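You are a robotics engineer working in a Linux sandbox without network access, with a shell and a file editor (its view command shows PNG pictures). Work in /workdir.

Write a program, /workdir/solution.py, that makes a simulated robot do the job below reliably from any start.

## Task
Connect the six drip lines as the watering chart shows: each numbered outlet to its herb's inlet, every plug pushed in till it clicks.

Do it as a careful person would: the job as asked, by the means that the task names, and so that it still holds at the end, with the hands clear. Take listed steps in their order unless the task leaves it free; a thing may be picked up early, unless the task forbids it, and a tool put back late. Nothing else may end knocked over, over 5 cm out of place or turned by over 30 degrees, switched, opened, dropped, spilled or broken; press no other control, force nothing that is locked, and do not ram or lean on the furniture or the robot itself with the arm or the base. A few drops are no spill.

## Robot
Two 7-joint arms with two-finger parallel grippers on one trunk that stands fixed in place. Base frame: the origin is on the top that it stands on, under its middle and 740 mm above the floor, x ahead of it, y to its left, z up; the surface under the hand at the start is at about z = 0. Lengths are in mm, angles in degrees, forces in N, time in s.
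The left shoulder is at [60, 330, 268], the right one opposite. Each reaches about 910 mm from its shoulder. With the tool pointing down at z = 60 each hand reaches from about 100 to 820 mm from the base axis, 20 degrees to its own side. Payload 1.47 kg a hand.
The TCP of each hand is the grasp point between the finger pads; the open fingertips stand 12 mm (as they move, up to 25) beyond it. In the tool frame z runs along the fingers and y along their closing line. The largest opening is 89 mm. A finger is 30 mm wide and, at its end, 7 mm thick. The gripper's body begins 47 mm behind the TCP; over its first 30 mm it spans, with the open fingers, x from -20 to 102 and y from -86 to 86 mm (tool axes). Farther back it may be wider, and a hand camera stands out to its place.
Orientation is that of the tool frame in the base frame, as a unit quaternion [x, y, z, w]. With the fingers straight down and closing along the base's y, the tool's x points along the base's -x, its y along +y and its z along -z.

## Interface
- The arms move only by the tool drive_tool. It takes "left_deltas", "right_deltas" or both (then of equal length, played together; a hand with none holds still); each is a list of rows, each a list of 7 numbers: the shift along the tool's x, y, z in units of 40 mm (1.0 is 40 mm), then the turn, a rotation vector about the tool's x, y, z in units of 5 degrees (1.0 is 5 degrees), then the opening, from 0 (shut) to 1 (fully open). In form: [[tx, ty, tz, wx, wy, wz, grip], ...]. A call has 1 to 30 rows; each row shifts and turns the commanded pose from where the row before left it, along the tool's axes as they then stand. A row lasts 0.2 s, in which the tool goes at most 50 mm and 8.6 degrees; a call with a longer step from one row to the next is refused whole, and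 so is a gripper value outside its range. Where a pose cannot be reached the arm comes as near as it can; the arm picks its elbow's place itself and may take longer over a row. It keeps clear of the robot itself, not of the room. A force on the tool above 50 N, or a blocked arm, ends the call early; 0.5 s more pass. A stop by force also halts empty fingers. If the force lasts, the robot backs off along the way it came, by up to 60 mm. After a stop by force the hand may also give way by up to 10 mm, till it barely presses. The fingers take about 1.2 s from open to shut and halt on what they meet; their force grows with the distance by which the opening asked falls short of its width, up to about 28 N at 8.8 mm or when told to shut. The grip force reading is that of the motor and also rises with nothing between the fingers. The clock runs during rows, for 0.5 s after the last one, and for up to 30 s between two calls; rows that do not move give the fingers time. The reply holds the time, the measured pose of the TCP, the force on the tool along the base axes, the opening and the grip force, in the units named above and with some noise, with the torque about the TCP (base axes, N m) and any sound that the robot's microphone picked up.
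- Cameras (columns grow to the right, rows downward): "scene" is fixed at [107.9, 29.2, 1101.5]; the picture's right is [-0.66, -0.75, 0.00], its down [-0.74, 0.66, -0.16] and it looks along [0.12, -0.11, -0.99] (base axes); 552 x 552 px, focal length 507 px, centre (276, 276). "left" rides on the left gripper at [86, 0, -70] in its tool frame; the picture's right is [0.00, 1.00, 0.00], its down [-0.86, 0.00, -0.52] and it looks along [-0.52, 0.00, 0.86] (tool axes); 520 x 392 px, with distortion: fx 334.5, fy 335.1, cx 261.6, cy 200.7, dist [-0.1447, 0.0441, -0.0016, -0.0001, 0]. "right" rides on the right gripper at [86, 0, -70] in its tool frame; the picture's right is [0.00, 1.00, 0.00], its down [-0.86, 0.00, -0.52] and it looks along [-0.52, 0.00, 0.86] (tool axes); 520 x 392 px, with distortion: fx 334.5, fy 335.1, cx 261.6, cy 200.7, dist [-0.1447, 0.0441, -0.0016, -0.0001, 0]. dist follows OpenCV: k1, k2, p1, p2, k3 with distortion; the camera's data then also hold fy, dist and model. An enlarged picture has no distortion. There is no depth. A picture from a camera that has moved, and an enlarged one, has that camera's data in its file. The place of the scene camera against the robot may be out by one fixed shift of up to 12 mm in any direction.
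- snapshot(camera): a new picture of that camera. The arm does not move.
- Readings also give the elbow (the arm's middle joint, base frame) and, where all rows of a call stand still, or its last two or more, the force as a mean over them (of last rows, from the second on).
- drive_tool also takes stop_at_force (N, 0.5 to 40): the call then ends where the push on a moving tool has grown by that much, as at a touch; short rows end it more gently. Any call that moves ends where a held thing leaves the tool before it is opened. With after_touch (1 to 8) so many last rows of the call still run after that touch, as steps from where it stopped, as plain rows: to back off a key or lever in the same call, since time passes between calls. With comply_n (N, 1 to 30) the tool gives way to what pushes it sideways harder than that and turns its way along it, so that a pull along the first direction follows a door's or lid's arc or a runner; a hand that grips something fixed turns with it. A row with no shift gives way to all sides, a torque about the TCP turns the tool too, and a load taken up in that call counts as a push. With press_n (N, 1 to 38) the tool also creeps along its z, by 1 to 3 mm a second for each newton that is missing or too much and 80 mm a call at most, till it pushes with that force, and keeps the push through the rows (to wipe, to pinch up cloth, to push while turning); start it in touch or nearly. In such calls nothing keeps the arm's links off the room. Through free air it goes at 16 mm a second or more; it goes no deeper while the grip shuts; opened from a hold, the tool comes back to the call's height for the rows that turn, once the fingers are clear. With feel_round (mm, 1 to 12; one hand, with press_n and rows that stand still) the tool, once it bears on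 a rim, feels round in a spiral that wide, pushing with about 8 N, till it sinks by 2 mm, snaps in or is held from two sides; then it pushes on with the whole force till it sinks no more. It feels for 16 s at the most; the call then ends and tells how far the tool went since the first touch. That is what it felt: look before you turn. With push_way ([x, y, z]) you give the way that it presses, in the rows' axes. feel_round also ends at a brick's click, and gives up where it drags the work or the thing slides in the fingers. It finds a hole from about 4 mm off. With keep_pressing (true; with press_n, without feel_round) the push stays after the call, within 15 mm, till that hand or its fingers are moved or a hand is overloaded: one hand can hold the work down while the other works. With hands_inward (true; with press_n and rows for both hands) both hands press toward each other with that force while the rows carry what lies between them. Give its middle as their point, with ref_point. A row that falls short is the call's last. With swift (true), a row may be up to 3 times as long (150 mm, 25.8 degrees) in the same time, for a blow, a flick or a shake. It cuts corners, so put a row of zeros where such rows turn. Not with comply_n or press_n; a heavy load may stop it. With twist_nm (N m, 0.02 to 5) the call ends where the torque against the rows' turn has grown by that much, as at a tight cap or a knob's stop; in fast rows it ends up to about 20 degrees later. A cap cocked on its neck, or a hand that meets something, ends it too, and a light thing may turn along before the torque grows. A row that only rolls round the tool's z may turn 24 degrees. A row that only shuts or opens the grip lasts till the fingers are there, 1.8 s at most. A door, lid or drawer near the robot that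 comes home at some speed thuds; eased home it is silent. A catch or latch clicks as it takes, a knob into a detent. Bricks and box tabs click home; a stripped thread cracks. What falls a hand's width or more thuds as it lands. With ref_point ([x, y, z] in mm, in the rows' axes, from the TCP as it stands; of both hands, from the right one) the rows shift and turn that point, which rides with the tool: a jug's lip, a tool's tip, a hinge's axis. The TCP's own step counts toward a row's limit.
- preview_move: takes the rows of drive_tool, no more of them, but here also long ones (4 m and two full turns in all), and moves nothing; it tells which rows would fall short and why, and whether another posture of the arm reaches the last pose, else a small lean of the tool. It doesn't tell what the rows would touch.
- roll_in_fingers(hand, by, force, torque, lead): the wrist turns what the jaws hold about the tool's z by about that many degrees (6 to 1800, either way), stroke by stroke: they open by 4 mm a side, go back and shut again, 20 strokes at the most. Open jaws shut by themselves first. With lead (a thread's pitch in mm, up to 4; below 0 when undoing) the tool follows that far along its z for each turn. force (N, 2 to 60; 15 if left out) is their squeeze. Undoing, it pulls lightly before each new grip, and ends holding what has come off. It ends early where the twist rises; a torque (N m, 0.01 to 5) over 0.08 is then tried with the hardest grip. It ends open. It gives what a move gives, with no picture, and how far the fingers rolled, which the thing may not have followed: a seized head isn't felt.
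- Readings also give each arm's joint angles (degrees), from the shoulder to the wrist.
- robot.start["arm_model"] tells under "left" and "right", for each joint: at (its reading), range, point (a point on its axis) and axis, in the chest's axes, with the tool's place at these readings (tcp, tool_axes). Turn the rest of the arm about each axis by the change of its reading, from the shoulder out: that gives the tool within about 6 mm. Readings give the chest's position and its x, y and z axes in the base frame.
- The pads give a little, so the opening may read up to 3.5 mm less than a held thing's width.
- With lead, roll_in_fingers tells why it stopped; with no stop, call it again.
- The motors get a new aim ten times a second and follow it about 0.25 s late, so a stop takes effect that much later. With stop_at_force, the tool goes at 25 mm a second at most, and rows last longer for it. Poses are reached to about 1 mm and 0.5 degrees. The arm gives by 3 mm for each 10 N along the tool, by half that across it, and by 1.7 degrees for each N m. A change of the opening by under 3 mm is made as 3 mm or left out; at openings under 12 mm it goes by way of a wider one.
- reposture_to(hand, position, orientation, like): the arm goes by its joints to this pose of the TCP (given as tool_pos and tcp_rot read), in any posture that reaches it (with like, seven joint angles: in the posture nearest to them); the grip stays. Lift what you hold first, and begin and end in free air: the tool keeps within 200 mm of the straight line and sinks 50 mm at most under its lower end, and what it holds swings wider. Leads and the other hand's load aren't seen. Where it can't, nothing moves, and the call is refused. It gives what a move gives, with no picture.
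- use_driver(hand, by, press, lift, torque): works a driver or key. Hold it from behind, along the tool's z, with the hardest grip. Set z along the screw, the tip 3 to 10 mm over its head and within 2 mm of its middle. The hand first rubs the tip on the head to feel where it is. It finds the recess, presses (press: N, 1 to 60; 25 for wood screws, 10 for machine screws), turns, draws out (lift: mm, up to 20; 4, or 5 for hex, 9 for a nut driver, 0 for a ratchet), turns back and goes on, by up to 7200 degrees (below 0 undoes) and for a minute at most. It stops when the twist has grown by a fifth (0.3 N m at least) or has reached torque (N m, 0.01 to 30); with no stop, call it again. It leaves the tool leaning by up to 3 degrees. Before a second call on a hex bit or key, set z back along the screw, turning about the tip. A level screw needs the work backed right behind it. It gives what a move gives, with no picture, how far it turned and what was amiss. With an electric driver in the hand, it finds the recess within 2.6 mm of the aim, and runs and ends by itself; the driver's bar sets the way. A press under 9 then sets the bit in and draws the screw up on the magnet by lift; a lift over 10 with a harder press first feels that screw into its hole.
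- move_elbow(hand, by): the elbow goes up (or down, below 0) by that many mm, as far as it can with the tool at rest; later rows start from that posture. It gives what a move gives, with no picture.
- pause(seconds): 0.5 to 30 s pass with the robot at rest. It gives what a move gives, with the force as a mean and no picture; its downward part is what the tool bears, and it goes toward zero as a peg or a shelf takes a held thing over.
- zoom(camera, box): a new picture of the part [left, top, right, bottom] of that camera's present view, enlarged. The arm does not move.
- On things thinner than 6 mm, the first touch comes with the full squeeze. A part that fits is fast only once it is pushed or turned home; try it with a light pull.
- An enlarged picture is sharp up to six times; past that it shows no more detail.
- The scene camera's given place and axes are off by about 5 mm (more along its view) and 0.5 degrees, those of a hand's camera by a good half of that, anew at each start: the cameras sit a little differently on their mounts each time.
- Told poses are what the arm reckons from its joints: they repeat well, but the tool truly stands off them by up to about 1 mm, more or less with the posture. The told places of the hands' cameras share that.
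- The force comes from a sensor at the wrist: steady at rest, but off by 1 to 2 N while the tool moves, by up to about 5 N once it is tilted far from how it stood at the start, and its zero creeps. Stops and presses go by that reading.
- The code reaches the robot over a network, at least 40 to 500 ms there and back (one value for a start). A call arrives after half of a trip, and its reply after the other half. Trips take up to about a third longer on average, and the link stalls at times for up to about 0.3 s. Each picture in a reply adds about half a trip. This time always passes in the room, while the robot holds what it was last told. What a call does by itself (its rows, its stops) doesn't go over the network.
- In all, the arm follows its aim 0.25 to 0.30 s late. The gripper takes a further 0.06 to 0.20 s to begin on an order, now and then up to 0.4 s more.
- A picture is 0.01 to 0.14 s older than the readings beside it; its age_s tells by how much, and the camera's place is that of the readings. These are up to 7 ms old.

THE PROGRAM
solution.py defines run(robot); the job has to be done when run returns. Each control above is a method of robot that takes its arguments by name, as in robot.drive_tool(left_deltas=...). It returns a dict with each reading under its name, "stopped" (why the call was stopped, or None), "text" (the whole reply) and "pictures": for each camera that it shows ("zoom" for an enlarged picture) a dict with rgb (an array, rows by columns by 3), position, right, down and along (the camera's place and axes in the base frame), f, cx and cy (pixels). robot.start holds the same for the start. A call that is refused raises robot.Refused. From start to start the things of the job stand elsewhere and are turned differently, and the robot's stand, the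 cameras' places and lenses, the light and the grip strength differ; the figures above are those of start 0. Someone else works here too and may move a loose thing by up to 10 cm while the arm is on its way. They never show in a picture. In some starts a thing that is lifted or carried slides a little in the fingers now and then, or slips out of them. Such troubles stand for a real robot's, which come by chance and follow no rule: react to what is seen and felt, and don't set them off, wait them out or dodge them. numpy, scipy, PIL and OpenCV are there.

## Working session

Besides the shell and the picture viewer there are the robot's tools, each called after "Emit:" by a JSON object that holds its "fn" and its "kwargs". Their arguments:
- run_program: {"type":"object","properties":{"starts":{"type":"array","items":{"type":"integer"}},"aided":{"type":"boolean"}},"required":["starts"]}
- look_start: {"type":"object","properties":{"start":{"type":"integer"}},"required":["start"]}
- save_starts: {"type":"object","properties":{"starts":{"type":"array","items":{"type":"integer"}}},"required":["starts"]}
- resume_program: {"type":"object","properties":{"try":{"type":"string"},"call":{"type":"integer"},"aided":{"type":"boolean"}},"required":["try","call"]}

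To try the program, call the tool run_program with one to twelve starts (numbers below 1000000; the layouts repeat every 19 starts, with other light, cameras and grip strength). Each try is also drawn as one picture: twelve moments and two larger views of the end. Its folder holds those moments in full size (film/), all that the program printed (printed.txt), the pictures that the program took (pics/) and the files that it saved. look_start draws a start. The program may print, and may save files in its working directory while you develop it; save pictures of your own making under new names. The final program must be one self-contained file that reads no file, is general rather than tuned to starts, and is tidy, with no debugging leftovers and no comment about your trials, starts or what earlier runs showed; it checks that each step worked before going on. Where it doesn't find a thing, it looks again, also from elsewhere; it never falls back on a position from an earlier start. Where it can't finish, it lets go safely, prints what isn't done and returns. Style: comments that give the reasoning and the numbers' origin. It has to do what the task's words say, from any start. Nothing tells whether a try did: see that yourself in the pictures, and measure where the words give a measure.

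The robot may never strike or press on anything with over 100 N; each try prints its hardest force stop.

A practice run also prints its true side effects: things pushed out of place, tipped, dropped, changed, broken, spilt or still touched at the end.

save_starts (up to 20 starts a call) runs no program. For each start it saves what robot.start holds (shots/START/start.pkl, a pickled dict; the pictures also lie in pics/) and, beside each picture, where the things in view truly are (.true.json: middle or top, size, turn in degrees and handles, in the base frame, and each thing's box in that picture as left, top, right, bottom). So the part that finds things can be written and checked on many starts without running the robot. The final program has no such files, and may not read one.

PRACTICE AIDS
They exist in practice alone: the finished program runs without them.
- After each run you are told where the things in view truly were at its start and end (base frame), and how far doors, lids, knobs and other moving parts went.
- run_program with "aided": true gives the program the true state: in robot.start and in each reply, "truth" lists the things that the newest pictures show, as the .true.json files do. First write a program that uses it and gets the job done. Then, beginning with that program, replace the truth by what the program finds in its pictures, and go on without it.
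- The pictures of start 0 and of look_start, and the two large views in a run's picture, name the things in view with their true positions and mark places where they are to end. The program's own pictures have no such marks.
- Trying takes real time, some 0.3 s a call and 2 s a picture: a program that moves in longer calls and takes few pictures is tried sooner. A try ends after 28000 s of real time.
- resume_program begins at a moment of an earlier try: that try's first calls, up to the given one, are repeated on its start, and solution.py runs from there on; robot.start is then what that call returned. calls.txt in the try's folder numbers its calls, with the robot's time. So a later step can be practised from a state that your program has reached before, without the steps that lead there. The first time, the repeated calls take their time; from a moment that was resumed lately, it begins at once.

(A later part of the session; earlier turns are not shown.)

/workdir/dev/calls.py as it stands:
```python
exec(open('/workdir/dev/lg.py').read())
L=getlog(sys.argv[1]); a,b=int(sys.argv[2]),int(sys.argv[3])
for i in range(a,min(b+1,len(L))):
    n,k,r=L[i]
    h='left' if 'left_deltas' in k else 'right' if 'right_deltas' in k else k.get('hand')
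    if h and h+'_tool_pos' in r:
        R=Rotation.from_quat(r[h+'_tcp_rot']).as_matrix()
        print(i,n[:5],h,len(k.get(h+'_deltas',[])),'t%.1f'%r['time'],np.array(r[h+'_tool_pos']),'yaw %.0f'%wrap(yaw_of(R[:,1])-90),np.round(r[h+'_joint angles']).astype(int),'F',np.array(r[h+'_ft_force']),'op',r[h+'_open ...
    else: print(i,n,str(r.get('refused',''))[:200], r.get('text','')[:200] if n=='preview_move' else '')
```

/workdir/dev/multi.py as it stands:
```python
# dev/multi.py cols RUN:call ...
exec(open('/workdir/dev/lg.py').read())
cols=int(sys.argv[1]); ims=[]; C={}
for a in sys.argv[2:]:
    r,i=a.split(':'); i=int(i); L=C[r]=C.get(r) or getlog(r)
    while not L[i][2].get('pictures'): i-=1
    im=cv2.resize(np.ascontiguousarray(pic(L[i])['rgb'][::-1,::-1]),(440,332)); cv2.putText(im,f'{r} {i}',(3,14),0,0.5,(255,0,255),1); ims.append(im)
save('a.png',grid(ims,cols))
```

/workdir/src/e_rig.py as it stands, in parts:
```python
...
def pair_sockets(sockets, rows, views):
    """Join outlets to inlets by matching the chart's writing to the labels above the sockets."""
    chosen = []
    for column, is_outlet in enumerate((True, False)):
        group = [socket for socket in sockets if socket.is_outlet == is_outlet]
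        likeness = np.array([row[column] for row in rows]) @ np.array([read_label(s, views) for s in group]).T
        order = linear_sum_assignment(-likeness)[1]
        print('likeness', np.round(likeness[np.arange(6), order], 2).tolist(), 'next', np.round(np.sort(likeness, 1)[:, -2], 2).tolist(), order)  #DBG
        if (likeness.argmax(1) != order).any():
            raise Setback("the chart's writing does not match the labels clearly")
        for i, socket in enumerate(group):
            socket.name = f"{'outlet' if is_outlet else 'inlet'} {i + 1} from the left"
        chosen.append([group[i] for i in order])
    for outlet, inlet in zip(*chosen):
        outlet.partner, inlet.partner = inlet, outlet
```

Emit:
{"fn": "run_program", "kwargs": {"starts": [116,103,118,119,120,121,122,123,124,125,127,128], "aided": true}}

```text
start 116: the program ran to its end; ended at 1410 s after 827 calls; force stops 0; side effects: none; picture: runs/032_start116/film.png
truly, at the start (base frame, mm): red drip line middle [205.0, -13.0, 5.0]; red plug middle [207.0, 294.0, 9.0], turned -98.0 degrees; red plug middle [203.0, -320.0, 9.0], turned -46.0 degrees; blue drip line middle [221.0, 69.0, 5.0]; blue plug middle [221.0, 376.0, 9.0], turned -133.0 degrees; blue plug middle [221.0, -238.0, 9.0], turned -97.0 degrees; yellow drip line middle [264.0, 0.0, 5.0]; yellow plug middle [265.0, 307.0, 9.0], turned -41.0 degrees; yellow plug middle [264.0, -307.0, 9.0], turned -113.0 degrees; green drip line middle [299.0, 55.0, 5.0]; green plug middle [297.0, 362.0, 9.0], turned -73.0 degrees; green plug middle [301.0, -252.0, 9.0], turned 89.0 degrees; orange drip line middle [346.0, -7.0, 6.0]; orange plug middle [334.0, 299.0, 9.0], turned -22.0 degrees; orange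 plug middle [369.0, -313.0, 9.0], turned -143.0 degrees; white drip line middle [344.0, 91.0, 6.0]
truly, at the end (base frame, mm): red drip line middle [315.0, 159.0, 22.0]; red plug middle [428.0, 330.0, 42.0], turned 90.0 degrees; red plug middle [428.0, 130.0, 42.0], turned 48.0 degrees; blue drip line middle [333.0, -71.0, 30.0]; blue plug middle [428.0, -50.0, 42.0], turned 146.0 degrees; blue plug middle [428.0, -250.0, 42.0], turned 90.0 degrees; yellow drip line middle [302.0, 225.0, 18.0]; yellow plug middle [428.0, 430.0, 42.0], turned -116.0 degrees; yellow plug middle [428.0, 58.0, 42.0], turned 179.0 degrees; green drip line middle [326.0, -124.0, 19.0]; green plug middle [428.0, 22.0, 42.0], turned 86.0 degrees; green plug middle [428.0, -350.0, 42.0], turned -8.0 degrees; orange drip line middle [328.0, 119.0, 14.0]; orange plug middle [428.0, 230.0, 43.0], turned -95.0 degrees; orange plug middle [428.0, -14.0, 42.0], turned -177.0 degrees; white drip line middle [345.0, -5.0, 19.0]

start 103: the program ran to its end; ended at 1207 s after 618 calls; force stops 0; side effects: none; picture: runs/032_start103/film.png
truly, at the start (base frame, mm): red drip line middle [213.0, -107.0, 5.0]; red plug middle [206.0, 200.0, 9.0], turned -104.0 degrees; red plug middle [219.0, -414.0, 9.0], turned -44.0 degrees; blue drip line middle [243.0, -25.0, 5.0]; blue plug middle [240.0, 282.0, 9.0], turned -136.0 degrees; blue plug middle [246.0, -333.0, 9.0], turned -100.0 degrees; yellow drip line middle [276.0, -93.0, 5.0]; yellow plug middle [278.0, 215.0, 9.0], turned -44.0 degrees; yellow plug middle [273.0, -400.0, 9.0], turned -112.0 degrees; green drip line middle [318.0, -14.0, 5.0]; green plug middle [319.0, 293.0, 9.0], turned -77.0 degrees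; green plug middle [317.0, -321.0, 9.0], turned -78.0 degrees; orange drip line middle [332.0, -85.0, 5.0]; orange plug middle [334.0, 222.0, 9.0], turned -41.0 degrees; orange plug middle [330.0, -392.0, 9.0], turned -110.0 degrees; white drip line middle [370.0, -25.0, 5.0]
truly, at the end (base frame, mm): red drip line middle [309.0, 55.0, 26.0]; red plug middle [428.0, 230.0, 42.0], turned 2.0 degrees; red plug middle [428.0, 30.0, 42.0], turned -14.0 degrees; blue drip line middle [295.0, -191.0, 21.0]; blue plug middle [428.0, -150.0, 42.0], turned -96.0 degrees; blue plug middle [428.0, -350.0, 42.0], turned -92.0 degrees; yellow drip line middle [303.0, 125.0, 20.0]; yellow plug middle [428.0, 330.0, 42.0], turned -90.0 degrees; yellow plug middle [428.0, -42.0, 42.0], turned 81.0 degrees; green drip line middle [302.0, -247.0, 20.0]; green plug middle [428.0, -78.0, 42.0], turned -24.0 degrees; green plug middle [428.0, -450.0, 42.0], turned -50.0 degrees; orange drip line middle [328.0, -17.0, 17.0]; orange plug middle [428.0, 130.0, 42.0], turned -91.0 degrees; orange plug middle [428.0, -114.0, 42.0], turned 151.0 degrees; white drip line middle [347.0, -128.0, 19.0]

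start 118: the program ran to its end; ended at 993 s after 575 calls; force stops 0; side effects: none; picture: runs/032_start118/film.png
truly, at the start (base frame, mm): red drip line middle [216.0, -59.0, 5.0]; red plug middle [205.0, 247.0, 9.0], turned -96.0 degrees; red plug middle [227.0, -366.0, 9.0], turned -44.0 degrees; blue drip line middle [231.0, 23.0, 5.0]; blue plug middle [223.0, 330.0, 9.0], turned -132.0 degrees; blue plug middle [239.0, -284.0, 9.0], turned -96.0 degrees; yellow drip line middle [268.0, -1.0, 5.0]; yellow plug middle [265.0, 306.0, 9.0], turned -40.0 degrees; yellow plug middle [271.0, -309.0, 9.0], turned -113.0 degrees; green drip line middle [304.0, 25.0, 5.0]; green plug middle [304.0, 332.0, 9.0], turned -70.0 degrees; green plug middle [304.0, -282.0, 9.0], turned -65.0 degrees; orange drip line middle [328.0, -39.0, 5.0]; orange plug middle [325.0, 268.0, 9.0], turned -40.0 degrees; orange plug middle [331.0, -346.0, 9.0], turned -113.0 degrees; white drip line middle [367.0, -1.0, 5.0]
truly, at the end (base frame, mm): red drip line middle [299.0, 182.0, 20.0]; red plug middle [428.0, 380.0, 41.0], turned -84.0 degrees; red plug middle [428.0, 8.0, 42.0], turned 94.0 degrees; blue drip line middle [287.0, 152.0, 21.0]; blue plug middle [428.0, 280.0, 42.0], turned -67.0 degrees; blue plug middle [428.0, 80.0, 42.0], turned 89.0 degrees; yellow drip line middle [289.0, -164.0, 20.0]; yellow plug middle [428.0, -100.0, 42.0], turned 150.0 degrees; yellow plug middle [428.0, -300.0, 42.0], turned -92.0 degrees; green drip line middle [303.0, -195.0, 18.0]; green plug middle [428.0, -28.0, 42.0], turned -25.0 degrees; green plug middle [428.0, -400.0, 42.0], turned 18.0 degrees; orange drip line middle [318.0, 6.0, 18.0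]; orange plug middle [428.0, 180.0, 42.0], turned -90.0 degrees; orange plug middle [428.0, -64.0, 42.0], turned 92.0 degrees; white drip line middle [337.0, -36.0, 19.0]

start 119: the program ran to its end; ended at 1215 s after 731 calls; force stops 0; side effects: none; picture: runs/032_start119/film.png
truly, at the start (base frame, mm): red drip line middle [217.0, -195.0, 5.0]; red plug middle [217.0, 112.0, 9.0], turned -110.0 degrees; red plug middle [217.0, -502.0, 9.0], turned -45.0 degrees; blue drip line middle [240.0, -123.0, 5.0]; blue plug middle [238.0, 184.0, 9.0], turned -125.0 degrees; blue plug middle [243.0, -430.0, 9.0], turned -108.0 degrees; yellow drip line middle [256.0, -190.0, 5.0]; yellow plug middle [260.0, 117.0, 9.0], turned -38.0 degrees; yellow plug middle [252.0, -497.0, 9.0], turned -112.0 degrees; green drip line middle [298.0, -182.0, 5.0]; green plug middle [301.0, 125.0, 9.0], turned -81.0 degrees; green plug middle [294.0, -489.0, 9.0], turned -74.0 degrees; orange drip line middle [338.0, -194.0, 5.0]; orange plug middle [341.0, 113.0, 9.0], turned 63.0 degrees; orange plug middle [343.0, -501.0, 9.0], turned 94.0 degrees; white drip line middle [363.0, -126.0, 5.0]
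truly, at the end (base frame, mm): red drip line middle [309.0, -290.0, 20.0]; red plug middle [428.0, -250.0, 42.0], turned 121.0 degrees; red plug middle [428.0, -450.0, 42.0], turned 90.0 degrees; blue drip line middle [327.0, -315.0, 29.0]; blue plug middle [428.0, -178.0, 42.0], turned 107.0 degrees; blue plug middle [428.0, -550.0, 42.0], turned 113.0 degrees; yellow drip line middle [305.0, -30.0, 35.0]; yellow plug middle [428.0, 130.0, 42.0], turned 90.0 degrees; yellow plug middle [428.0, -71.0, 42.0], turned 163.0 degrees; green drip line middle [327.0, -1.0, 18.0]; green plug middle [428.0, 230.0, 42.0], turned -17.0 degrees; green plug middle [428.0, -142.0, 42.0], turned 177.0 degrees; orange drip line middle [337.0, -150.0, 24.0]; orange plug middle [428.0, 30.0, 42.0], turned -89.0 degrees; orange plug middle [428.0, -214.0, 42.0], turned 112.0 degrees; white drip line middle [301.0, -270.0, 16.0]

start 120: the program ran to its end; ended at 1589 s after 977 calls; force stops 0; side effects: none; picture: runs/032_start120/film.png
truly, at the start (base frame, mm): red drip line middle [205.0, 5.0, 5.0]; red plug middle [205.0, 312.0, 9.0], turned -113.0 degrees; red plug middle [205.0, -302.0, 9.0], turned -46.0 degrees; blue drip line middle [228.0, 92.0, 5.0]; blue plug middle [236.0, 399.0, 9.0], turned -141.0 degrees; blue plug middle [220.0, -215.0, 9.0], turned -97.0 degrees; yellow drip line middle [266.0, -12.0, 5.0]; yellow plug middle [279.0, 295.0, 9.0], turned -43.0 degrees; yellow plug middle [254.0, -319.0, 9.0], turned -112.0 degrees; green drip line middle [301.0, 66.0, 5.0]; green plug middle [306.0, 373.0, 9.0], turned -77.0 degrees; green plug middle [296.0, -241.0, 9.0], turned -79.0 degrees; orange drip line middle [330.0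, -5.0, 5.0]; orange plug middle [321.0, 302.0, 9.0], turned -39.0 degrees; orange plug middle [340.0, -312.0, 9.0], turned -108.0 degrees; white drip line middle [359.0, 62.0, 5.0]
truly, at the end (base frame, mm): red drip line middle [294.0, 178.0, 21.0]; red plug middle [428.0, 330.0, 42.0], turned -73.0 degrees; red plug middle [428.0, 130.0, 42.0], turned -98.0 degrees; blue drip line middle [314.0, -82.0, 25.0]; blue plug middle [428.0, -50.0, 42.0], turned 89.0 degrees; blue plug middle [428.0, -250.0, 42.0], turned 175.0 degrees; yellow drip line middle [310.0, 214.0, 24.0]; yellow plug middle [428.0, 430.0, 42.0], turned -84.0 degrees; yellow plug middle [428.0, 58.0, 42.0], turned 23.0 degrees; green drip line middle [337.0, -109.0, 22.0]; green plug middle [428.0, 22.0, 42.0], turned -10.0 degrees; green plug middle [428.0, -350.0, 42.0], turned -91.0 degrees; orange drip line middle [320.0, 32.0, 23.0]; orange plug middle [428.0, 229.0, 42.0], turned -87.0 degrees; orange plug middle [428.0, -15.0, 42.0], turned 94.0 degrees; white drip line middle [369.0, -39.0, 37.0]

start 121: the program ran to its end; ended at 1241 s after 737 calls; force stops 0; side effects: none; picture: runs/032_start121/film.png
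truly, at the start (base frame, mm): red drip line middle [205.0, 20.0, 5.0]; red plug middle [203.0, 327.0, 9.0], turned -98.0 degrees; red plug middle [206.0, -287.0, 9.0], turned -46.0 degrees; blue drip line middle [219.0, 92.0, 5.0]; blue plug middle [215.0, 399.0, 9.0], turned -133.0 degrees; blue plug middle [222.0, -215.0, 9.0], turned -97.0 degrees; yellow drip line middle [260.0, 4.0, 5.0]; yellow plug middle [260.0, 311.0, 9.0], turned -41.0 degrees; yellow plug middle [260.0, -303.0, 9.0], turned -110.0 degrees; green drip line middle [278.0, 87.0, 5.0]; green plug middle [272.0, 394.0, 9.0], turned -75.0 degrees; green plug middle [285.0, -220.0, 9.0], turned -77.0 degrees; orange drip line middle [336.0, -6.0, 8.0]; orange plug middle [329.0, 299.0, 10.0], turned 5.0 degrees; orange plug middle [350.0, -312.0, 9.0], turned -168.0 degrees; white drip line middle [339.0, 53.0, 5.0]
truly, at the end (base frame, mm): red drip line middle [275.0, 221.0, 17.0]; red plug middle [428.0, 330.0, 42.0], turned 22.0 degrees; red plug middle [428.0, 130.0, 42.0], turned 170.0 degrees; blue drip line middle [288.0, -117.0, 19.0]; blue plug middle [428.0, -50.0, 42.0], turned 105.0 degrees; blue plug middle [428.0, -250.0, 42.0], turned -94.0 degrees; yellow drip line middle [326.0, 197.0, 26.0]; yellow plug middle [428.0, 429.0, 43.0], turned -91.0 degrees; yellow plug middle [428.0, 58.0, 42.0], turned 36.0 degrees; green drip line middle [348.0, -112.0, 23.0]; green plug middle [428.0, 22.0, 42.0], turned 100.0 degrees; green plug middle [428.0, -350.0, 42.0], turned 89.0 degrees; orange drip line middle [322.0, 78.0, 26.0]; orange plug middle [428.0, 230.0, 42.0], turned -89.0 degrees; orange plug middle [428.0, -14.0, 42.0], turned -90.0 degrees; white drip line middle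 [356.0, -20.0, 18.0]

start 122: the program ran to its end; ended at 1326 s after 791 calls; force stops 0; side effects: none; picture: runs/032_start122/film.png
truly, at the start (base frame, mm): red drip line middle [213.0, -107.0, 5.0]; red plug middle [206.0, 200.0, 9.0], turned -104.0 degrees; red plug middle [219.0, -414.0, 9.0], turned -44.0 degrees; blue drip line middle [243.0, -25.0, 5.0]; blue plug middle [240.0, 282.0, 9.0], turned -136.0 degrees; blue plug middle [246.0, -333.0, 9.0], turned -100.0 degrees; yellow drip line middle [276.0, -93.0, 5.0]; yellow plug middle [278.0, 215.0, 9.0], turned -44.0 degrees; yellow plug middle [273.0, -400.0, 9.0], turned -112.0 degrees; green drip line middle [318.0, -14.0, 5.0]; green plug middle [319.0, 293.0, 9.0], turned -77.0 degrees; green plug middle [317.0, -321.0, 9.0], turned -78.0 degrees; orange drip line middle [332.0, -85.0, 5.0]; orange plug middle [334.0, 222.0, 9.0], turned -41.0 degrees; orange plug middle [330.0, -392.0, 9.0], turned -110.0 degrees; white drip line middle [370.0, -25.0, 5.0]
truly, at the end (base frame, mm): red drip line middle [283.0, 112.0, 19.0]; red plug middle [428.0, 230.0, 42.0], turned 30.0 degrees; red plug middle [428.0, 30.0, 42.0], turned 85.0 degrees; blue drip line middle [303.0, -193.0, 21.0]; blue plug middle [428.0, -150.0, 42.0], turned -106.0 degrees; blue plug middle [428.0, -350.0, 42.0], turned -96.0 degrees; yellow drip line middle [328.0, 96.0, 22.0]; yellow plug middle [428.0, 330.0, 42.0], turned -89.0 degrees; yellow plug middle [428.0, -42.0, 42.0], turned 13.0 degrees; green drip line middle [307.0, -238.0, 23.0]; green plug middle [428.0, -78.0, 42.0], turned -19.0 degrees; green plug middle [428.0, -450.0, 42.0], turned -90.0 degrees; orange drip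 line middle [347.0, -41.0, 35.0]; orange plug middle [428.0, 130.0, 42.0], turned -90.0 degrees; orange plug middle [428.0, -114.0, 42.0], turned 125.0 degrees; white drip line middle [356.0, -128.0, 18.0]

start 123: the program ran to its end; ended at 1751 s after 900 calls; force stops 0; side effects: none; picture: runs/032_start123/film.png
truly, at the start (base frame, mm): red drip line middle [212.0, -153.0, 5.0]; red plug middle [198.0, 154.0, 9.0], turned -108.0 degrees; red plug middle [215.0, -460.0, 9.0], turned -51.0 degrees; blue drip line middle [225.0, -76.0, 5.0]; blue plug middle [218.0, 231.0, 9.0], turned -132.0 degrees; blue plug middle [231.0, -383.0, 9.0], turned -94.0 degrees; yellow drip line middle [281.0, -139.0, 5.0]; yellow plug middle [285.0, 168.0, 9.0], turned -48.0 degrees; yellow plug middle [278.0, -446.0, 9.0], turned 165.0 degrees; green drip line middle [293.0, -66.0, 5.0]; green plug middle [295.0, 241.0, 9.0], turned -39.0 degrees; green plug middle [289.0, -373.0, 9.0], turned -18.0 degrees; orange drip line middle [321.0, -143.0, 5.0]; orange plug middle [323.0, 164.0, 9.0], turned -40.0 degrees; orange plug middle [319.0, -450.0, 9.0], turned -110.0 degrees; white drip line middle [368.0, -73.0, 5.0]
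truly, at the end (base frame, mm): red drip line middle [314.0, 11.0, 23.0]; red plug middle [428.0, 180.0, 42.0], turned 89.0 degrees; red plug middle [428.0, -20.0, 42.0], turned 91.0 degrees; blue drip line middle [364.0, -225.0, 39.0]; blue plug middle [428.0, -200.0, 42.0], turned -90.0 degrees; blue plug middle [428.0, -399.0, 42.0], turned 87.0 degrees; yellow drip line middle [323.0, 48.0, 21.0]; yellow plug middle [428.0, 280.0, 41.0], turned 24.0 degrees; yellow plug middle [428.0, -93.0, 42.0], turned 86.0 degrees; green drip line middle [338.0, -261.0, 23.0]; green plug middle [428.0, -128.0, 42.0], turned -24.0 degrees; green plug middle [428.0, -499.0, 42.0], turned -92.0 degrees; orange drip line middle [323.0, -114.0, 18.0]; orange plug middle [428.0, 80.0, 42.0], turned -88.0 degrees; orange plug middle [428.0, -164.0, 42.0], turned 120.0 degrees; white drip line middle [354.0, -185.0, 17.0]

start 124: the program ran to its end; ended at 1201 s after 645 calls; force stops 0; side effects: none; picture: runs/032_start124/film.png
truly, at the start (base frame, mm): red drip line middle [208.0, -142.0, 5.0]; red plug middle [213.0, 165.0, 9.0], turned -99.0 degrees; red plug middle [203.0, -449.0, 9.0], turned -47.0 degrees; blue drip line middle [231.0, -68.0, 5.0]; blue plug middle [224.0, 239.0, 9.0], turned -132.0 degrees; blue plug middle [237.0, -375.0, 9.0], turned -96.0 degrees; yellow drip line middle [273.0, -160.0, 5.0]; yellow plug middle [271.0, 147.0, 9.0], turned -41.0 degrees; yellow plug middle [274.0, -467.0, 9.0], turned -109.0 degrees; green drip line middle [292.0, -84.0, 5.0]; green plug middle [292.0, 224.0, 9.0], turned -76.0 degrees; green plug middle [292.0, -391.0, 9.0], turned -78.0 degrees; orange drip line middle [328.0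, -87.0, 5.0]; orange plug middle [330.0, 220.0, 9.0], turned -41.0 degrees; orange plug middle [327.0, -394.0, 9.0], turned -114.0 degrees; white drip line middle [370.0, -75.0, 5.0]
truly, at the end (base frame, mm): red drip line middle [275.0, 77.0, 18.0]; red plug middle [428.0, 180.0, 42.0], turned -14.0 degrees; red plug middle [428.0, -20.0, 42.0], turned -135.0 degrees; blue drip line middle [324.0, 51.0, 20.0]; blue plug middle [428.0, 280.0, 42.0], turned 12.0 degrees; blue plug middle [428.0, -92.0, 42.0], turned 31.0 degrees; yellow drip line middle [312.0, -100.0, 19.0]; yellow plug middle [428.0, 80.0, 42.0], turned -88.0 degrees; yellow plug middle [428.0, -164.0, 42.0], turned -114.0 degrees; green drip line middle [300.0, -242.0, 19.0]; green plug middle [428.0, -200.0, 42.0], turned -8.0 degrees; green plug middle [428.0, -400.0, 42.0], turned -179.0 degrees; orange drip line middle [348.0, -258.0, 25.0]; orange plug middle [428.0, -128.0, 42.0], turned 101.0 degrees; orange plug middle [428.0, -500.0, 42.0], turned 90.0 degrees; white drip line middle [358.0, -189.0, 17.0]

start 125: the program ran to its end; ended at 1487 s after 755 calls; force stops 0; side effects: none; picture: runs/032_start125/film.png
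truly, at the start (base frame, mm): red drip line middle [205.0, 5.0, 5.0]; red plug middle [205.0, 312.0, 9.0], turned -107.0 degrees; red plug middle [205.0, -302.0, 9.0], turned -46.0 degrees; blue drip line middle [227.0, 83.0, 5.0]; blue plug middle [223.0, 390.0, 9.0], turned -139.0 degrees; blue plug middle [232.0, -224.0, 9.0], turned -95.0 degrees; yellow drip line middle [273.0, -1.0, 5.0]; yellow plug middle [262.0, 306.0, 9.0], turned -39.0 degrees; yellow plug middle [284.0, -308.0, 9.0], turned -108.0 degrees; green drip line middle [308.0, 87.0, 5.0]; green plug middle [313.0, 395.0, 9.0], turned -77.0 degrees; green plug middle [303.0, -220.0, 9.0], turned -79.0 degrees; orange drip line middle [347.0, -2.0, 5.0]; orange plug middle [343.0, 305.0, 9.0], turned -40.0 degrees; orange plug middle [350.0, -309.0, 9.0], turned -109.0 degrees; white drip line middle [364.0, 82.0, 5.0]
truly, at the end (base frame, mm): red drip line middle [276.0, 241.0, 18.0]; red plug middle [428.0, 330.0, 42.0], turned -86.0 degrees; red plug middle [428.0, 130.0, 42.0], turned 171.0 degrees; blue drip line middle [291.0, -108.0, 23.0]; blue plug middle [428.0, -50.0, 42.0], turned -152.0 degrees; blue plug middle [428.0, -250.0, 42.0], turned -91.0 degrees; yellow drip line middle [307.0, 218.0, 20.0]; yellow plug middle [428.0, 430.0, 42.0], turned -89.0 degrees; yellow plug middle [428.0, 58.0, 42.0], turned -29.0 degrees; green drip line middle [339.0, -109.0, 24.0]; green plug middle [428.0, 22.0, 42.0], turned 53.0 degrees; green plug middle [428.0, -349.0, 42.0], turned -91.0 degrees; orange drip line middle [330.0, 31.0, 24.0]; orange plug middle [428.0, 230.0, 42.0], turned -89.0 degrees; orange plug middle [428.0, -15.0, 42.0], turned 101.0 degrees; white drip line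 middle [281.0, -12.0, 16.0]

start 127: the program ran to its end; ended at 1273 s after 745 calls; force stops 0; side effects: none; picture: runs/032_start127/film.png
truly, at the start (base frame, mm): red drip line middle [205.0, 5.0, 5.0]; red plug middle [205.0, 312.0, 9.0], turned -113.0 degrees; red plug middle [205.0, -302.0, 9.0], turned -46.0 degrees; blue drip line middle [257.0, 89.0, 5.0]; blue plug middle [266.0, 396.0, 9.0], turned -133.0 degrees; blue plug middle [248.0, -218.0, 9.0], turned -102.0 degrees; yellow drip line middle [278.0, -1.0, 5.0]; yellow plug middle [290.0, 305.0, 9.0], turned -50.0 degrees; yellow plug middle [283.0, -308.0, 9.0], turned -103.0 degrees; green drip line middle [318.0, 87.0, 5.0]; green plug middle [317.0, 394.0, 9.0], turned -59.0 degrees; green plug middle [319.0, -220.0, 9.0], turned -74.0 degrees; orange drip line middle [337.0, 9.0, 5.0]; orange plug middle [329.0, 316.0, 9.0], turned -40.0 degrees; orange plug middle [345.0, -298.0, 9.0], turned -111.0 degrees; white drip line middle [357.0, 83.0, 5.0]
truly, at the end (base frame, mm): red drip line middle [278.0, 247.0, 17.0]; red plug middle [428.0, 330.0, 42.0], turned -73.0 degrees; red plug middle [428.0, 130.0, 42.0], turned 178.0 degrees; blue drip line middle [339.0, -64.0, 35.0]; blue plug middle [428.0, -50.0, 42.0], turned 103.0 degrees; blue plug middle [428.0, -250.0, 42.0], turned -91.0 degrees; yellow drip line middle [348.0, 179.0, 28.0]; yellow plug middle [428.0, 429.0, 42.0], turned -86.0 degrees; yellow plug middle [428.0, 58.0, 42.0], turned 65.0 degrees; green drip line middle [347.0, -102.0, 25.0]; green plug middle [428.0, 22.0, 42.0], turned 39.0 degrees; green plug middle [428.0, -349.0, 42.0], turned -92.0 degrees; orange drip line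 middle [313.0, 75.0, 23.0]; orange plug middle [428.0, 230.0, 42.0], turned -86.0 degrees; orange plug middle [428.0, -14.0, 42.0], turned 170.0 degrees; white drip line middle [308.0, 3.0, 27.0]

start 128: the program ran to its end; ended at 2447 s after 1406 calls; force stops 0; side effects: none; picture: runs/032_start128/film.png
truly, at the start (base frame, mm): red drip line middle [212.0, -94.0, 5.0]; red plug middle [205.0, 214.0, 9.0], turned -104.0 degrees; red plug middle [219.0, -401.0, 9.0], turned -41.0 degrees; blue drip line middle [232.0, -11.0, 5.0]; blue plug middle [242.0, 296.0, 9.0], turned -134.0 degrees; blue plug middle [225.0, -318.0, 9.0], turned -99.0 degrees; yellow drip line middle [270.0, -108.0, 5.0]; yellow plug middle [263.0, 199.0, 9.0], turned -39.0 degrees; yellow plug middle [277.0, -415.0, 9.0], turned -114.0 degrees; green drip line middle [309.0, -18.0, 5.0]; green plug middle [301.0, 289.0, 9.0], turned -79.0 degrees; green plug middle [317.0, -325.0, 9.0], turned -72.0 degrees; orange drip line middle [333.0, -109.0, 5.0]; orange plug middle [328.0, 198.0, 9.0], turned -41.0 degrees; orange plug middle [337.0, -416.0, 9.0], turned -112.0 degrees; white drip line middle [362.0, -37.0, 5.0]
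truly, at the end (base frame, mm): red drip line middle [284.0, 92.0, 20.0]; red plug middle [428.0, 230.0, 42.0], turned -88.0 degrees; red plug middle [428.0, 30.0, 42.0], turned -92.0 degrees; blue drip line middle [327.0, -170.0, 27.0]; blue plug middle [428.0, -150.0, 42.0], turned 136.0 degrees; blue plug middle [428.0, -350.0, 42.0], turned 90.0 degrees; yellow drip line middle [301.0, -35.0, 23.0]; yellow plug middle [254.0, 210.0, 9.0], turned 2.0 degrees; yellow plug middle [428.0, -43.0, 42.0], turned 39.0 degrees; green drip line middle [347.0, -128.0, 22.0]; green plug middle [428.0, -78.0, 42.0], turned 58.0 degrees; green plug middle [389.0, -349.0, 9.0], turned 180.0 degrees; orange drip line middle [324.0, -63.0, 23.0]; orange plug middle [428.0, 130.0, 42.0], turned -89.0 degrees; orange plug middle [428.0, -114.0, 42.0], turned -111.0 degrees; white drip line middle [319.0, -173.0, 30.0]
```

```bash
cd /workdir; for s in 116 103 118 119 120 121 122 123 124 125 127; do echo "== $s"; grep -E "Trying|Looking|Stopped|done|Error|pop|touched" runs/032_start$s/printed.txt | cut -c1-100 | sed 's/Trying again: //' | tr '\n' ' '; echo; done; echo; grep -E "Trying|Looking|Stopped|done|All six|Error|heard [^s]|touched|STEP" runs/032_start128/printed.txt | cut -c1-125 | sed 's/ from the left//'
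```

```text
== 116
[236] the fingers find no room at the red plug. [626] the red plug did not click into inlet 2 from the left. [668] the fingers find no room at the red plug. 
== 103

== 118
[43] the white plug has slipped out of the fingers. 
== 119
[334] the fingers find no room at the red plug. [555] the yellow plug sits badly in the fingers. 
== 120
[119] the white plug does not show clearly. [150] the white plug sits badly in the fingers. [325] the blue plug did not stay in outlet 6 from the left. [347] the fingers missed the blue plug. [367] the fingers fit nowhere round the blue line. [385] the fingers missed the blue plug. [545] the fingers fit nowhere round the white line. [551] the fingers fit nowhere round the white line. [679] the fingers fit nowhere round the white line. [685] the fingers fit nowhere round the white line. [727] the fingers find no room at the yellow plug. [811] the fingers find no room at the yellow plug. [880] the yellow plug has slipped out of the fingers. [954] the fingers fit nowhere round the white line. [960] the fingers fit nowhere round the white line. [968] the fingers fit nowhere round the white line. [976] the fingers fit nowhere round the white line. [977] Not done: no plug is home in inlet 4 from the left. 
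== 121
[186] the fingers find no room at the yellow plug. [386] stopped in row 8 (left hand): the force on the tool changed by as much as was as [458] the left arm cannot take the blue plug where it has to go. 
== 122
[630] the red plug sits badly in the fingers. 
== 123
[348] the blue plug did not click into outlet 6 from the left. [714] the yellow plug did not click into inlet 1 from the left. [762] the fingers find no room at the yellow plug. [812] the fingers find no room at the yellow plug. 
== 124

== 125
[613] the fingers find no room at the yellow plug. 
== 127
[616] the fingers find no room at the yellow plug. [675] the fingers find no room at the yellow plug. 

[32] STEP t=55 connect white [369. 269.   9.] ('outlet 2', 'left', False) 0 7.0
[70] STEP t=121 connect orange [ 337. -415.    9.] ('outlet 5', 'right', False) 0 7.0
[104] STEP t=182 connect white [328. -10.   9.] ('inlet 4', 'right', False) 0 7.0
[164] Trying again: the white plug did not click into inlet 4.
[173] STEP t=302 connect orange [319.  12.   9.] ('inlet 3', 'left', False) 0 7.0
[209] STEP t=361 connect green [299. 289.   9.] ('outlet 4', 'left', False) 0 7.0
[246] STEP t=429 connect white [ 315. -383.    9.] ('inlet 4', 'right', False) 0 7.0
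[319] Trying again: the white plug did not click into inlet 4.
[326] STEP t=562 connect yellow [ 274. -414.    9.] ('outlet 3', 'right', False) 0 7.0
[363] STEP t=630 shift blue [241. 295.   9.] ('outlet 6', 'left', True) 180 7.0
[399] STEP t=696 connect blue [276. 295.   9.] ('outlet 6', 'left', False) 0 7.0
[437] STEP t=767 shift red [ 218. -400.    9.] ('outlet 1', 'right', True) 180 7.0
[472] STEP t=831 connect red [ 222. -447.    9.] ('outlet 1', 'right', True) 0 7.0
[522] STEP t=925 shift white [ 322. -380.    9.] ('inlet 4', 'right', False) 0 7.0
[543] STEP t=962 pull white [ 228. -380.    9.] ('inlet 4', None, False) 0 7.0
[576] STEP t=1035 shift white [ 250. -372.    9.] ('inlet 4', 'right', False) -90 12
[579] Trying again: the white plug is not where it was seen.
[586] STEP t=1054 pull white [ 250. -372.    9.] ('inlet 4', None, False) 0 7.0
[616] STEP t=1116 connect white [ 272. -374.    9.] ('inlet 4', 'right', False) 0 7.0
[637] Trying again: the white plug sits badly in the fingers.
[644] STEP t=1167 shift white [ 254. -362.    9.] ('inlet 4', 'right', False) 180 7.0
[666] STEP t=1210 shift white [ 278. -372.    9.] ('inlet 4', 'right', True) 0 7.0
[701] STEP t=1268 connect white [ 287. -399.    9.] ('inlet 4', 'right', True) 0 7.0
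[760] Trying again: the white plug did not click into inlet 4.
[781] STEP t=1405 pull blue [ 220. -363.    9.] ('inlet 5', None, False) 0 7.0
[810] STEP t=1460 shift white [ 212. -306.    9.] ('inlet 4', 'right', True) 180 7.0
[846] STEP t=1525 connect white [ 277. -338.    9.] ('inlet 4', 'right', True) 0 7.0
[859] Trying again: the white plug does not show clearly.
[875] STEP t=1570 shift white [ 277. -338.    9.] ('inlet 4', 'right', False) 180 7.0
[896] STEP t=1611 connect white [ 287. -378.    9.] ('inlet 4', 'right', True) 0 7.0
[909] Trying again: the white plug does not show clearly.
[925] STEP t=1658 shift white [ 286. -378.    9.] ('inlet 4', 'right', True) 90 12
[942] Trying again: the fingers missed the white plug.
[957] STEP t=1712 connect red [203. 266.   9.] ('inlet 2', 'left', True) 0 7.0
[1011] STEP t=1808 connect blue [ 237. -292.    9.] ('inlet 5', 'right', True) 0 7.0
[1059] STEP t=1886 pull white [ 277. -374.    9.] ('inlet 4', None, False) 0 7.0
[1089] STEP t=1943 connect white [ 289. -366.    9.] ('inlet 4', 'right', False) 0 7.0
[1095] Trying again: the white plug does not show clearly.
[1104] STEP t=1967 shift white [ 289. -366.    9.] ('inlet 4', 'right', False) 0 7.0
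[1125] STEP t=2003 shift white [ 286. -400.    9.] ('inlet 4', 'right', False) 0 7.0
[1146] STEP t=2038 connect white [ 288. -410.    9.] ('inlet 4', 'right', False) 0 7.0
[1169] Trying again: the white plug sits badly in the fingers.
[1176] STEP t=2094 connect white [ 266. -397.    9.] ('inlet 4', 'right', True) 0 7.0
[1211] Trying again: the fingers find no room at the white plug.
[1226] STEP t=2172 shift white [ 268. -394.    9.] ('inlet 4', 'right', True) 0 7.0
[1255] Trying again: the white plug does not show clearly.
[1270] STEP t=2239 shift white [ 267. -393.    9.] ('inlet 4', 'right', False) 90 12
[1282] Trying again: the fingers missed the white plug.
[1295] STEP t=2286 connect white [ 270. -392.    9.] ('inlet 4', 'right', True) 0 7.0
[1384] Trying again: the right arm fell short.
[1389] Trying again: the right arm fell short.
[1394] Trying again: the right arm fell short.
[1399] Trying again: the right arm fell short.
[1406] Not done: no plug is home in inlet 1, inlet 4 from the left, inlet 6 from the left.
```

```bash
cd /workdir && grep mount runs/032_start128/printed.txt; awk -F'[][]' '($2>=104 && $2<=164) || ($2>=246 && $2<=319) || ($2>=616 && $2<=637)|| ($2>=846 && $2<=860)' runs/032_start128/printed.txt | grep -v -E "push|down|hop|loose" | cut -c1-160
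```

```text
[13] mount [-0.3 -1.9 -2.5]
[22] mount [-1.8 -0.5  0.2]
[104]    burden white on orange 1
[104] STEP t=182 connect white [328. -10.   9.] ('inlet 4 from the left', 'right', False) 0 7.0
[107] close [331.9   9.2  24.6] yaw 59.4 pitch 2.2 roll 27.8 clarity 3.14 
[110] pick [332.    9.7  23.7] yaw 60.7 pitch 2.9 roll 29.3 clarity 2.37 lean 0 [ 146.6  -24.   -98.8  142.1  -42.4   33.8 -157.9] 
[114] shut 16.0 [ 0.8 -0.3  0.9] 38.0 None
[118] ring [-2.3  0.3  1.6] clarity 2.15 [  85.5  -26.7  -79.4  157.   -54.6   33.6 -125.7]
[118] in hand [-5.2 -0.6  0.3] tip [-5.3 -1.2 -1. ] yaw -1.2 pitch -2.9 roll -14.4 clarity 2.33 opening 16.0 
[120] ring [ 0.4 -0.1 -0.1] clarity 1.81 [  83.5  -25.3  -77.9  158.3  -58.6   30.4 -123.9]
[120] in hand [-0.5 -0.2  0.1] tip [-0.6  0.9  2.6] yaw 2.6 pitch 5.8 roll -9.3 clarity 2.29 opening 16.0 
[122] ring [-1.1  0.4  0.5] clarity 2.00 [  83.9  -23.9  -78.8  158.4  -58.5   28.6 -121.4]
[122] in hand [ 0.7  0.4 -0.2] tip [0.7 0.6 0. ] yaw 0.4 pitch 0.5 roll -8.5 clarity 2.38 opening 16.0 
[124] entered 2.9 [ 2.9 -0.3 -1.1] [-5.4  1.  -0.3] False
[126] corrected 5.3
[129] clicked False depth 8.6 [ 8.6 -0.3 -2.9] [ 3.2  2.8 -7.1]
[132] ring [ 1.1 -0.2 -0.2] clarity 2.12 [  84.1  -27.5  -77.2  156.8  -52.    35.5 -125.9]
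[132] in hand [-2.4  0.5  0. ] tip [-2.4  0.7  1.2] yaw 0.4 pitch 2.6 roll -0.7 clarity 2.54 opening 16.0 
[134] ring [-0.3  0.2  0.1] clarity 2.15 [  84.8  -25.5  -77.6  156.9  -52.8   33.7 -124. ]
[134] in hand [-0.1 -0.  -0.5] tip [-0.4 -0.6  1. ] yaw -1.3 pitch 3.5 roll -1.6 clarity 2.48 opening 16.0 
[136] entered 2.6 [ 2.6 -0.1 -0.9] [-6.2 -0.9  3.5] False
[138] corrected 3.6
[140] clicked False depth 9.1 [ 9.1 -0.2 -2.9] [-5.5 -0.3 -1.4]
[143] ring [-0.8 -0.2  0.2] clarity 2.10 [  84.4  -27.   -77.2  156.6  -51.2   35.8 -126.9]
[143] in hand [ 0.2 -0.1 -0.1] tip [ 0.4  0.4 -1.7] yaw 1.2 pitch -3.6 roll 0.0 clarity 2.52 opening 16.0 
[145] entered 6.0 [6.  0.2 0.8] [-0.5  0.   0. ] False
[146] felt 12.3 [12.3  0.2 -4.5] [-0.1  0.2  0.5] stopped in row 2 (right hand): it sank and bears again, or is held from two sides; the commanded pose is now t
[157] clicked False depth 16.6 [16.6 -0.1 -1.3] [-4.1 -0.3 -2.8]
[162] laid [ 1.1 -0.5  3.8] 15.5
[164] Trying again: the white plug did not click into inlet 4 from the left.
[246]    burden white on yellow -1
[246]    burden white on green -1
[246] STEP t=429 connect white [ 315. -383.    9.] ('inlet 4 from the left', 'right', False) 0 7.0
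[246] settle right False [ 47.8 -68.5 -41.9 126.5 -11.  100.4 -68.6] [ -87.1 -544.9  412. ]
[250] close [ 314.9 -381.9   12.2] yaw -139.0 pitch 4.4 roll 23.8 clarity 4.54 
[253] pick [ 314.5 -382.4   10.1] yaw -139.3 pitch 5.3 roll 23.7 clarity 4.40 lean 0 [  8.3 -18.1 -16.6 164.8 -16.8  37.9 -34.9] 
[257] shut 14.5 [-2.   1.4  6.7] 29.6 None
[261] ring [-0.1  0.4 -0.5] clarity 1.89 [  46.   -11.3  -35.3  160.8  -20.4   22.8 -149.8]
[261] in hand [4.4 0.3 1. ] tip [ 3.6  1.6 -5.1] yaw 3.0 pitch -14.0 roll -25.8 clarity 2.68 opening 14.5 
[263] ring [ 0.  -0.2 -0.6] clarity 1.44 [  21.3  -10.7  -16.7  167.1  -65.4    6.5 -108.6]
[263] in hand [ 4.9 -1.   0.7] tip [ 4.3 -0.4 -4.5] yaw 1.5 pitch -12.0 roll -26.2 clarity 2.54 opening 14.5 
[265] ring [-16.1   2.3   6.7] clarity 0.25 [  21.3   -8.8  -10.8  163.4 -124.8   12.2  -42.1]
[265] in hand [ 1.5  0.2 -0.2] tip [ 1.3  0.5 -3.3] yaw 0.6 pitch -7.1 roll 15.9 clarity 1.70 opening 14.5 
[267] entered 5.5 [ 5.5 -0.   0.3] [-0.2  0.1 -0.6] False
[284] clicked False depth 28.8 [28.8 -1.2 -4.8] [-4.9 -0.4 -1.2]
[287] ring [-6.3 -1.8  1.5] clarity 0.27 [  25.3   -9.8   -8.9  166.9 -134.8   21.2  -27.1]
[287] in hand [ 0.1 -0.  -1. ] tip [ 0.1  0.3 -0.8] yaw 0.6 pitch 0.5 roll 28.0 clarity 1.60 opening 13.7 
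[289] entered 5.8 [5.8 0.6 0.1] [-0.4  0.2 -0.1] False
[298] clicked False depth 28.3 [28.4  1.  -2.1] [-4.3  0.5 -1.5]
[301] ring [24.7 -0.1 10.4] clarity 0.34 [  24.4   -9.7   -8.3  166.5 -132.6   20.6  -28.6]
[301] in hand [ 2.9 -0.9 -0.5] tip [ 2.9 -1.3  1.2] yaw -0.9 pitch 4.0 roll -15.0 clarity 1.23 opening 13.7 
[303] ring [-17.9   1.2  -0.8] clarity 0.13 [  21.7  -10.7   -8.9  165.5 -128.1   14.9  -37.4]
[303] in hand [-4.6  0.4  0.2] tip [-4.7  0.5  1.4] yaw 0.2 pitch 2.6 roll -15.0 clarity 1.33 opening 13.7 
[305] ring [-22.4   0.   -0.2] clarity 0.08 [  19.5   -9.1   -9.2  163.5 -123.7   11.8  -43.3]
[305] in hand [-4.4  1.2  0.3] tip [-5.   0.7  5.5] yaw -1.2 pitch 12.0 roll 28.1 clarity 1.35 opening 13.7 
[307] entered 5.2 [ 5.2  0.5 -0.6] [0.  0.1 0. ] False
[308] felt 17.3 [17.3  0.2 -0.4] [-6.4  0.1 -1.6] None
[313] clicked False depth 23.4 [23.4  0.1 -1.8] [-6.2 -0.5 -1.5]
[317] laid [-0.1 -0.9  9. ] 14.1
[319] Trying again: the white plug did not click into inlet 4 from the left.
[616] STEP t=1116 connect white [ 272. -374.    9.] ('inlet 4 from the left', 'right', False) 0 7.0
[619] close [ 273.6 -372.2   11.7] yaw -95.0 pitch -1.8 roll 27.9 clarity 2.82 
[622] pick [ 274.8 -372.2   12.3] yaw -98.5 pitch -3.4 roll 9.0 clarity 2.10 lean 0 [ 16.7 -37.  -27.2 176.7 -35.   42.9 -63.5] 
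[626] shut 13.7 [ 0.7 -0.9  0.5] 28.3 None
[630] ring [-28.1   0.   15.5] clarity 0.50 [  61.1  -12.5  -51.9  160.6  -29.5   22.9 -143.3]
[630] in hand [-5.8 -0.3 -0. ] tip [-6.  -1.5  2.8] yaw -3.0 pitch 6.4 roll 28.0 clarity 1.74 opening 13.7 
[632] ring [ 35.5   0.8 -15.9] clarity 0.32 [  61.8  -10.7  -53.3  160.9  -29.5   19.4 -146.3]
[632] in hand [-0.6 -0.  -0.4] tip [-0.5 -0.4 -1. ] yaw -0.9 pitch -1.3 roll -29.5 clarity 1.82 opening 13.7 
[635] laid [-0.3 -0.2  0.2] 13.7
[637] Trying again: the white plug sits badly in the fingers.
[846] STEP t=1525 connect white [ 277. -338.    9.] ('inlet 4 from the left', 'right', True) 0 7.0
[847] settle right True [ 15.4 -52.  -27.5 134.6 -21.2  94.1 -93.6] [-129.  -406.9  485.1]
[856] close [ 279.9 -340.4    2.4] yaw -66.4 pitch -3.2 roll 5.2 clarity 2.68 
[859] pick [ 280.2 -340.6    0.8] yaw -67.2 pitch 1.4 roll 14.8 clarity 1.74 lean 0 [ 56.8  -1.8 -42.6 152.9 162.6 -28.4  95.7] 
[859] Trying again: the white plug does not show clearly.
```

```bash
cd /workdir && r=032_start128; python3 dev/multi.py 4 $r:110 $r:118 $r:132 $r:143 $r:253 $r:261 $r:263 $r:265 $r:622 $r:630 $r:856 $r:859
```

```text
(no output)
```

View /workdir/pics/a.png

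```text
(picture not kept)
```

```bash
cd /workdir && grep -E "^\[2[0-9]\] inlet 4" runs/032_start128/printed.txt; python3 dev/calls.py 032_start128 111 163 | grep -v zoom | cut -c1-130 | sed -E 's/drive right //; s/ t[0-9.]+ / /; s/yaw (\S+) \[[^]]*\]/y\1/'; awk -F'[][]' '($2>=146 && $2<=157)' runs/032_start128/printed.txt | cut -c1-100
```

```text
[24] inlet 4 from the left [ 441.7 -250.4   41.7] -0.6 outlet 2 from the left
111 2 [325.1  -2.2  61.2] y61 F [ 0.1 -0.1  0. ] op 21.2  
112 9 [325.3  -3.6  39.7] y61 F [ 0.9 -0.3  0.7] op 21.2  
113 1 [325.3  -3.   38. ] y61 F [1.  0.  1.4] op 21.2  
114 1 [324.6  -3.2  38. ] y61 F [ 0.8 -0.3  0.9] op 16.0  
115 4 [324.5  -3.3  76.1] y61 F [ 0.1 -0.1 -0.4] op 16.0  
116 13 [ 345.4 -249.2   76. ] y-1 F [ 0.1  1.1 -0.1] op 16.0  
117 4 [ 388.6 -249.9   56.7] y-1 F [-0.5  0.4  0.5] op 16.0  
119 2 [ 390.4 -248.4   56.9] y1 F [-0.6  0.2  0.2] op 16.0  
121 2 [ 392.1 -249.3   54.6] y-2 F [-0.7  0.1  0. ] op 16.0  
123 1 [ 397.8 -248.4   56.1] y-3 F [-0.7  0.3  0.2] op 16.0  
124 6 [ 407.1 -248.9   54.4] y-2 F [-5.4  1.  -0.3] op 16.0  
125 2 [ 407.3 -248.7   54.4] y-3 F [-10.   -0.8   3. ] op 16.0  
126 2 [ 407.5 -248.9   54. ] y-2 F [-17.1  -1.4   6.1] op 16.0  
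127 2 [ 407.1 -249.1   55.2] y-2 F [ 2.4  1.8 -7.3] op 16.0  
128 1 [ 407.1 -248.8   55. ] y-2 F [-11.4  -1.6   5.7] op 16.0  
129 1 [ 407.  -249.2   55.4] y-2 F [ 2.5  2.9 -7.1] op 16.0  
130 6 [ 384.3 -249.4   56.2] y-2 F [0.  0.4 0.2] op 16.0  
131 2 [ 385.7 -248.9   61.4] y-2 F [-0.2  0.1 -0.2] op 16.0  
133 2 [ 388.7 -248.1   59.1] y-3 F [-0.2  0.   0.1] op 16.0  
135 1 [ 396.4 -249.3   57.7] y-2 F [-0.7  0.2 -0.1] op 16.0  
136 6 [ 405.2 -249.1   56.9] y-2 F [-6.2 -0.9  3.5] op 16.0  
137 2 [ 407.2 -249.3   57. ] y-1 F [-5.3 -0.7  1.6] op 15.5  
138 2 [ 407.7 -249.2   57.1] y-2 F [-11.3   0.5   4.5] op 15.5  
139 1 [ 407.6 -249.3   57.2] y-2 F [-0.6  0.9 -5.3] op 15.5  
140 1 [ 407.6 -249.2   57.1] y-2 F [-5.7 -0.3 -1.3] op 15.5  
141 6 [ 386.9 -249.    58.6] y-2 F [ 0.2  0.5 -0.1] op 16.0  
142 2 [ 385.  -249.    60.5] y-2 F [ 0.1  0.2 -0.2] op 16.0  
144 1 [ 391.8 -248.8   63.5] y-3 F [-0.5  0.  -0.2] op 16.0  
145 6 [ 404.  -248.6   64.1] y-3 F [-0.5  0.   0. ] op 15.5  
146 2 [ 411.  -248.8   60.3] y-3 F [-0.1  0.2  0.5] op 15.5  stopped in
147 2 [ 410.6 -248.8   59.5] y-2 F [-6.1  0.6  1.3] op 15.5  
148 2 [ 410.6 -248.7   59.4] y-3 F [-12.8   0.    5. ] op 15.5  
149 2 [ 410.7 -248.8   59.4] y-3 F [-16.5  -0.8   5.3] op 15.5  
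150 2 [ 411.  -248.9   59.6] y-3 F [-19.8  -1.2   4.7] op 15.5  
151 2 [ 411.2 -248.5   59.7] y-3 F [-25.4   0.3   5. ] op 15.5  
152 2 [ 411.3 -248.7   59.6] y-3 F [-27.5   0.1   4. ] op 15.5  
153 2 [ 412.  -248.8   59.7] y-3 F [-30.4  -0.6   3.6] op 15.5  
154 2 [ 414.6 -249.2   59.9] y-2 F [-29.1   1.2   0.4] op 15.5  
155 3 [ 414.2 -249.1   61.3] y-3 F [  0.1   3.9 -13.4] op 15.5  
156 1 [ 414.2 -249.    61.2] y-3 F [-9.   1.2 -2.4] op 15.5  
157 1 [ 414.1 -248.9   61. ] y-3 F [-4.  -0.1 -3. ] op 15.5  
158 8 [ 386.2 -249.1   62.5] y-3 F [ 0.   0.2 -0.1] op 15.5  
159 3 [ 339.6 -248.2   82.4] y-3 F [ 0.5  0.5 -0.3] op 15.5  
160 30 [ 310.  -349.5   80.1] y169 F [-0.1  0.2  0. ] op 15.5  
161 14 [ 300.4 -384.9   79. ] y59 F [-0.1  0.4 -0.2] op 15.5  
162 13 [ 301.4 -385.8   32.7] y60 F [ 0.8 -0.4  2.9] op 15.5  stopped in row 1
163 1 [ 299.4 -385.    31.8] y60 F [-0.2  0.   0.2] op 21.2  
[146] felt 12.3 [12.3  0.2 -4.5] [-0.1  0.2  0.5] stopped in row 2 (right hand): it sank and bears a
[146]    push 12.3 [-0.2  0.   0.7] [-0.2  1.8 -0.1] [12.3  0.2 -4.5]
[147]    push 12.4 [-6.2  0.4  1.5] [ 0.1  0.3 -0.3] [12.4  0.1 -4.2]
[148]    push 12.5 [-12.9  -0.2   5.2] [ 0.1  0.1 -0. ] [12.5  0.1 -4.2]
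[149]    push 12.6 [-16.6  -1.    5.5] [-0.2  0.2 -0. ] [12.6  0.1 -4.3]
[150]    push 12.8 [-19.9  -1.4   4.9] [-0.1  0.5 -0.1] [12.8  0.1 -4.2]
[151]    push 12.9 [-25.5   0.1   5.2] [ 0.4  0.7 -0. ] [12.9  0.2 -4.3]
[152]    push 13.2 [-27.6  -0.1   4.2] [ 0.2  0.2 -0.2] [13.2  0.1 -4.1]
[153]    push 13.9 [-30.5  -0.8   3.8] [-0.1  0.1 -0. ] [13.9  0.1 -3.9]
[154]    push 16.5 [-29.2   1.    0.6] [-0.2  0.1 -0.3] [16.5 -0.1 -3.7]
[157] clicked False depth 16.6 [16.6 -0.1 -1.3] [-4.1 -0.3 -2.8]
```

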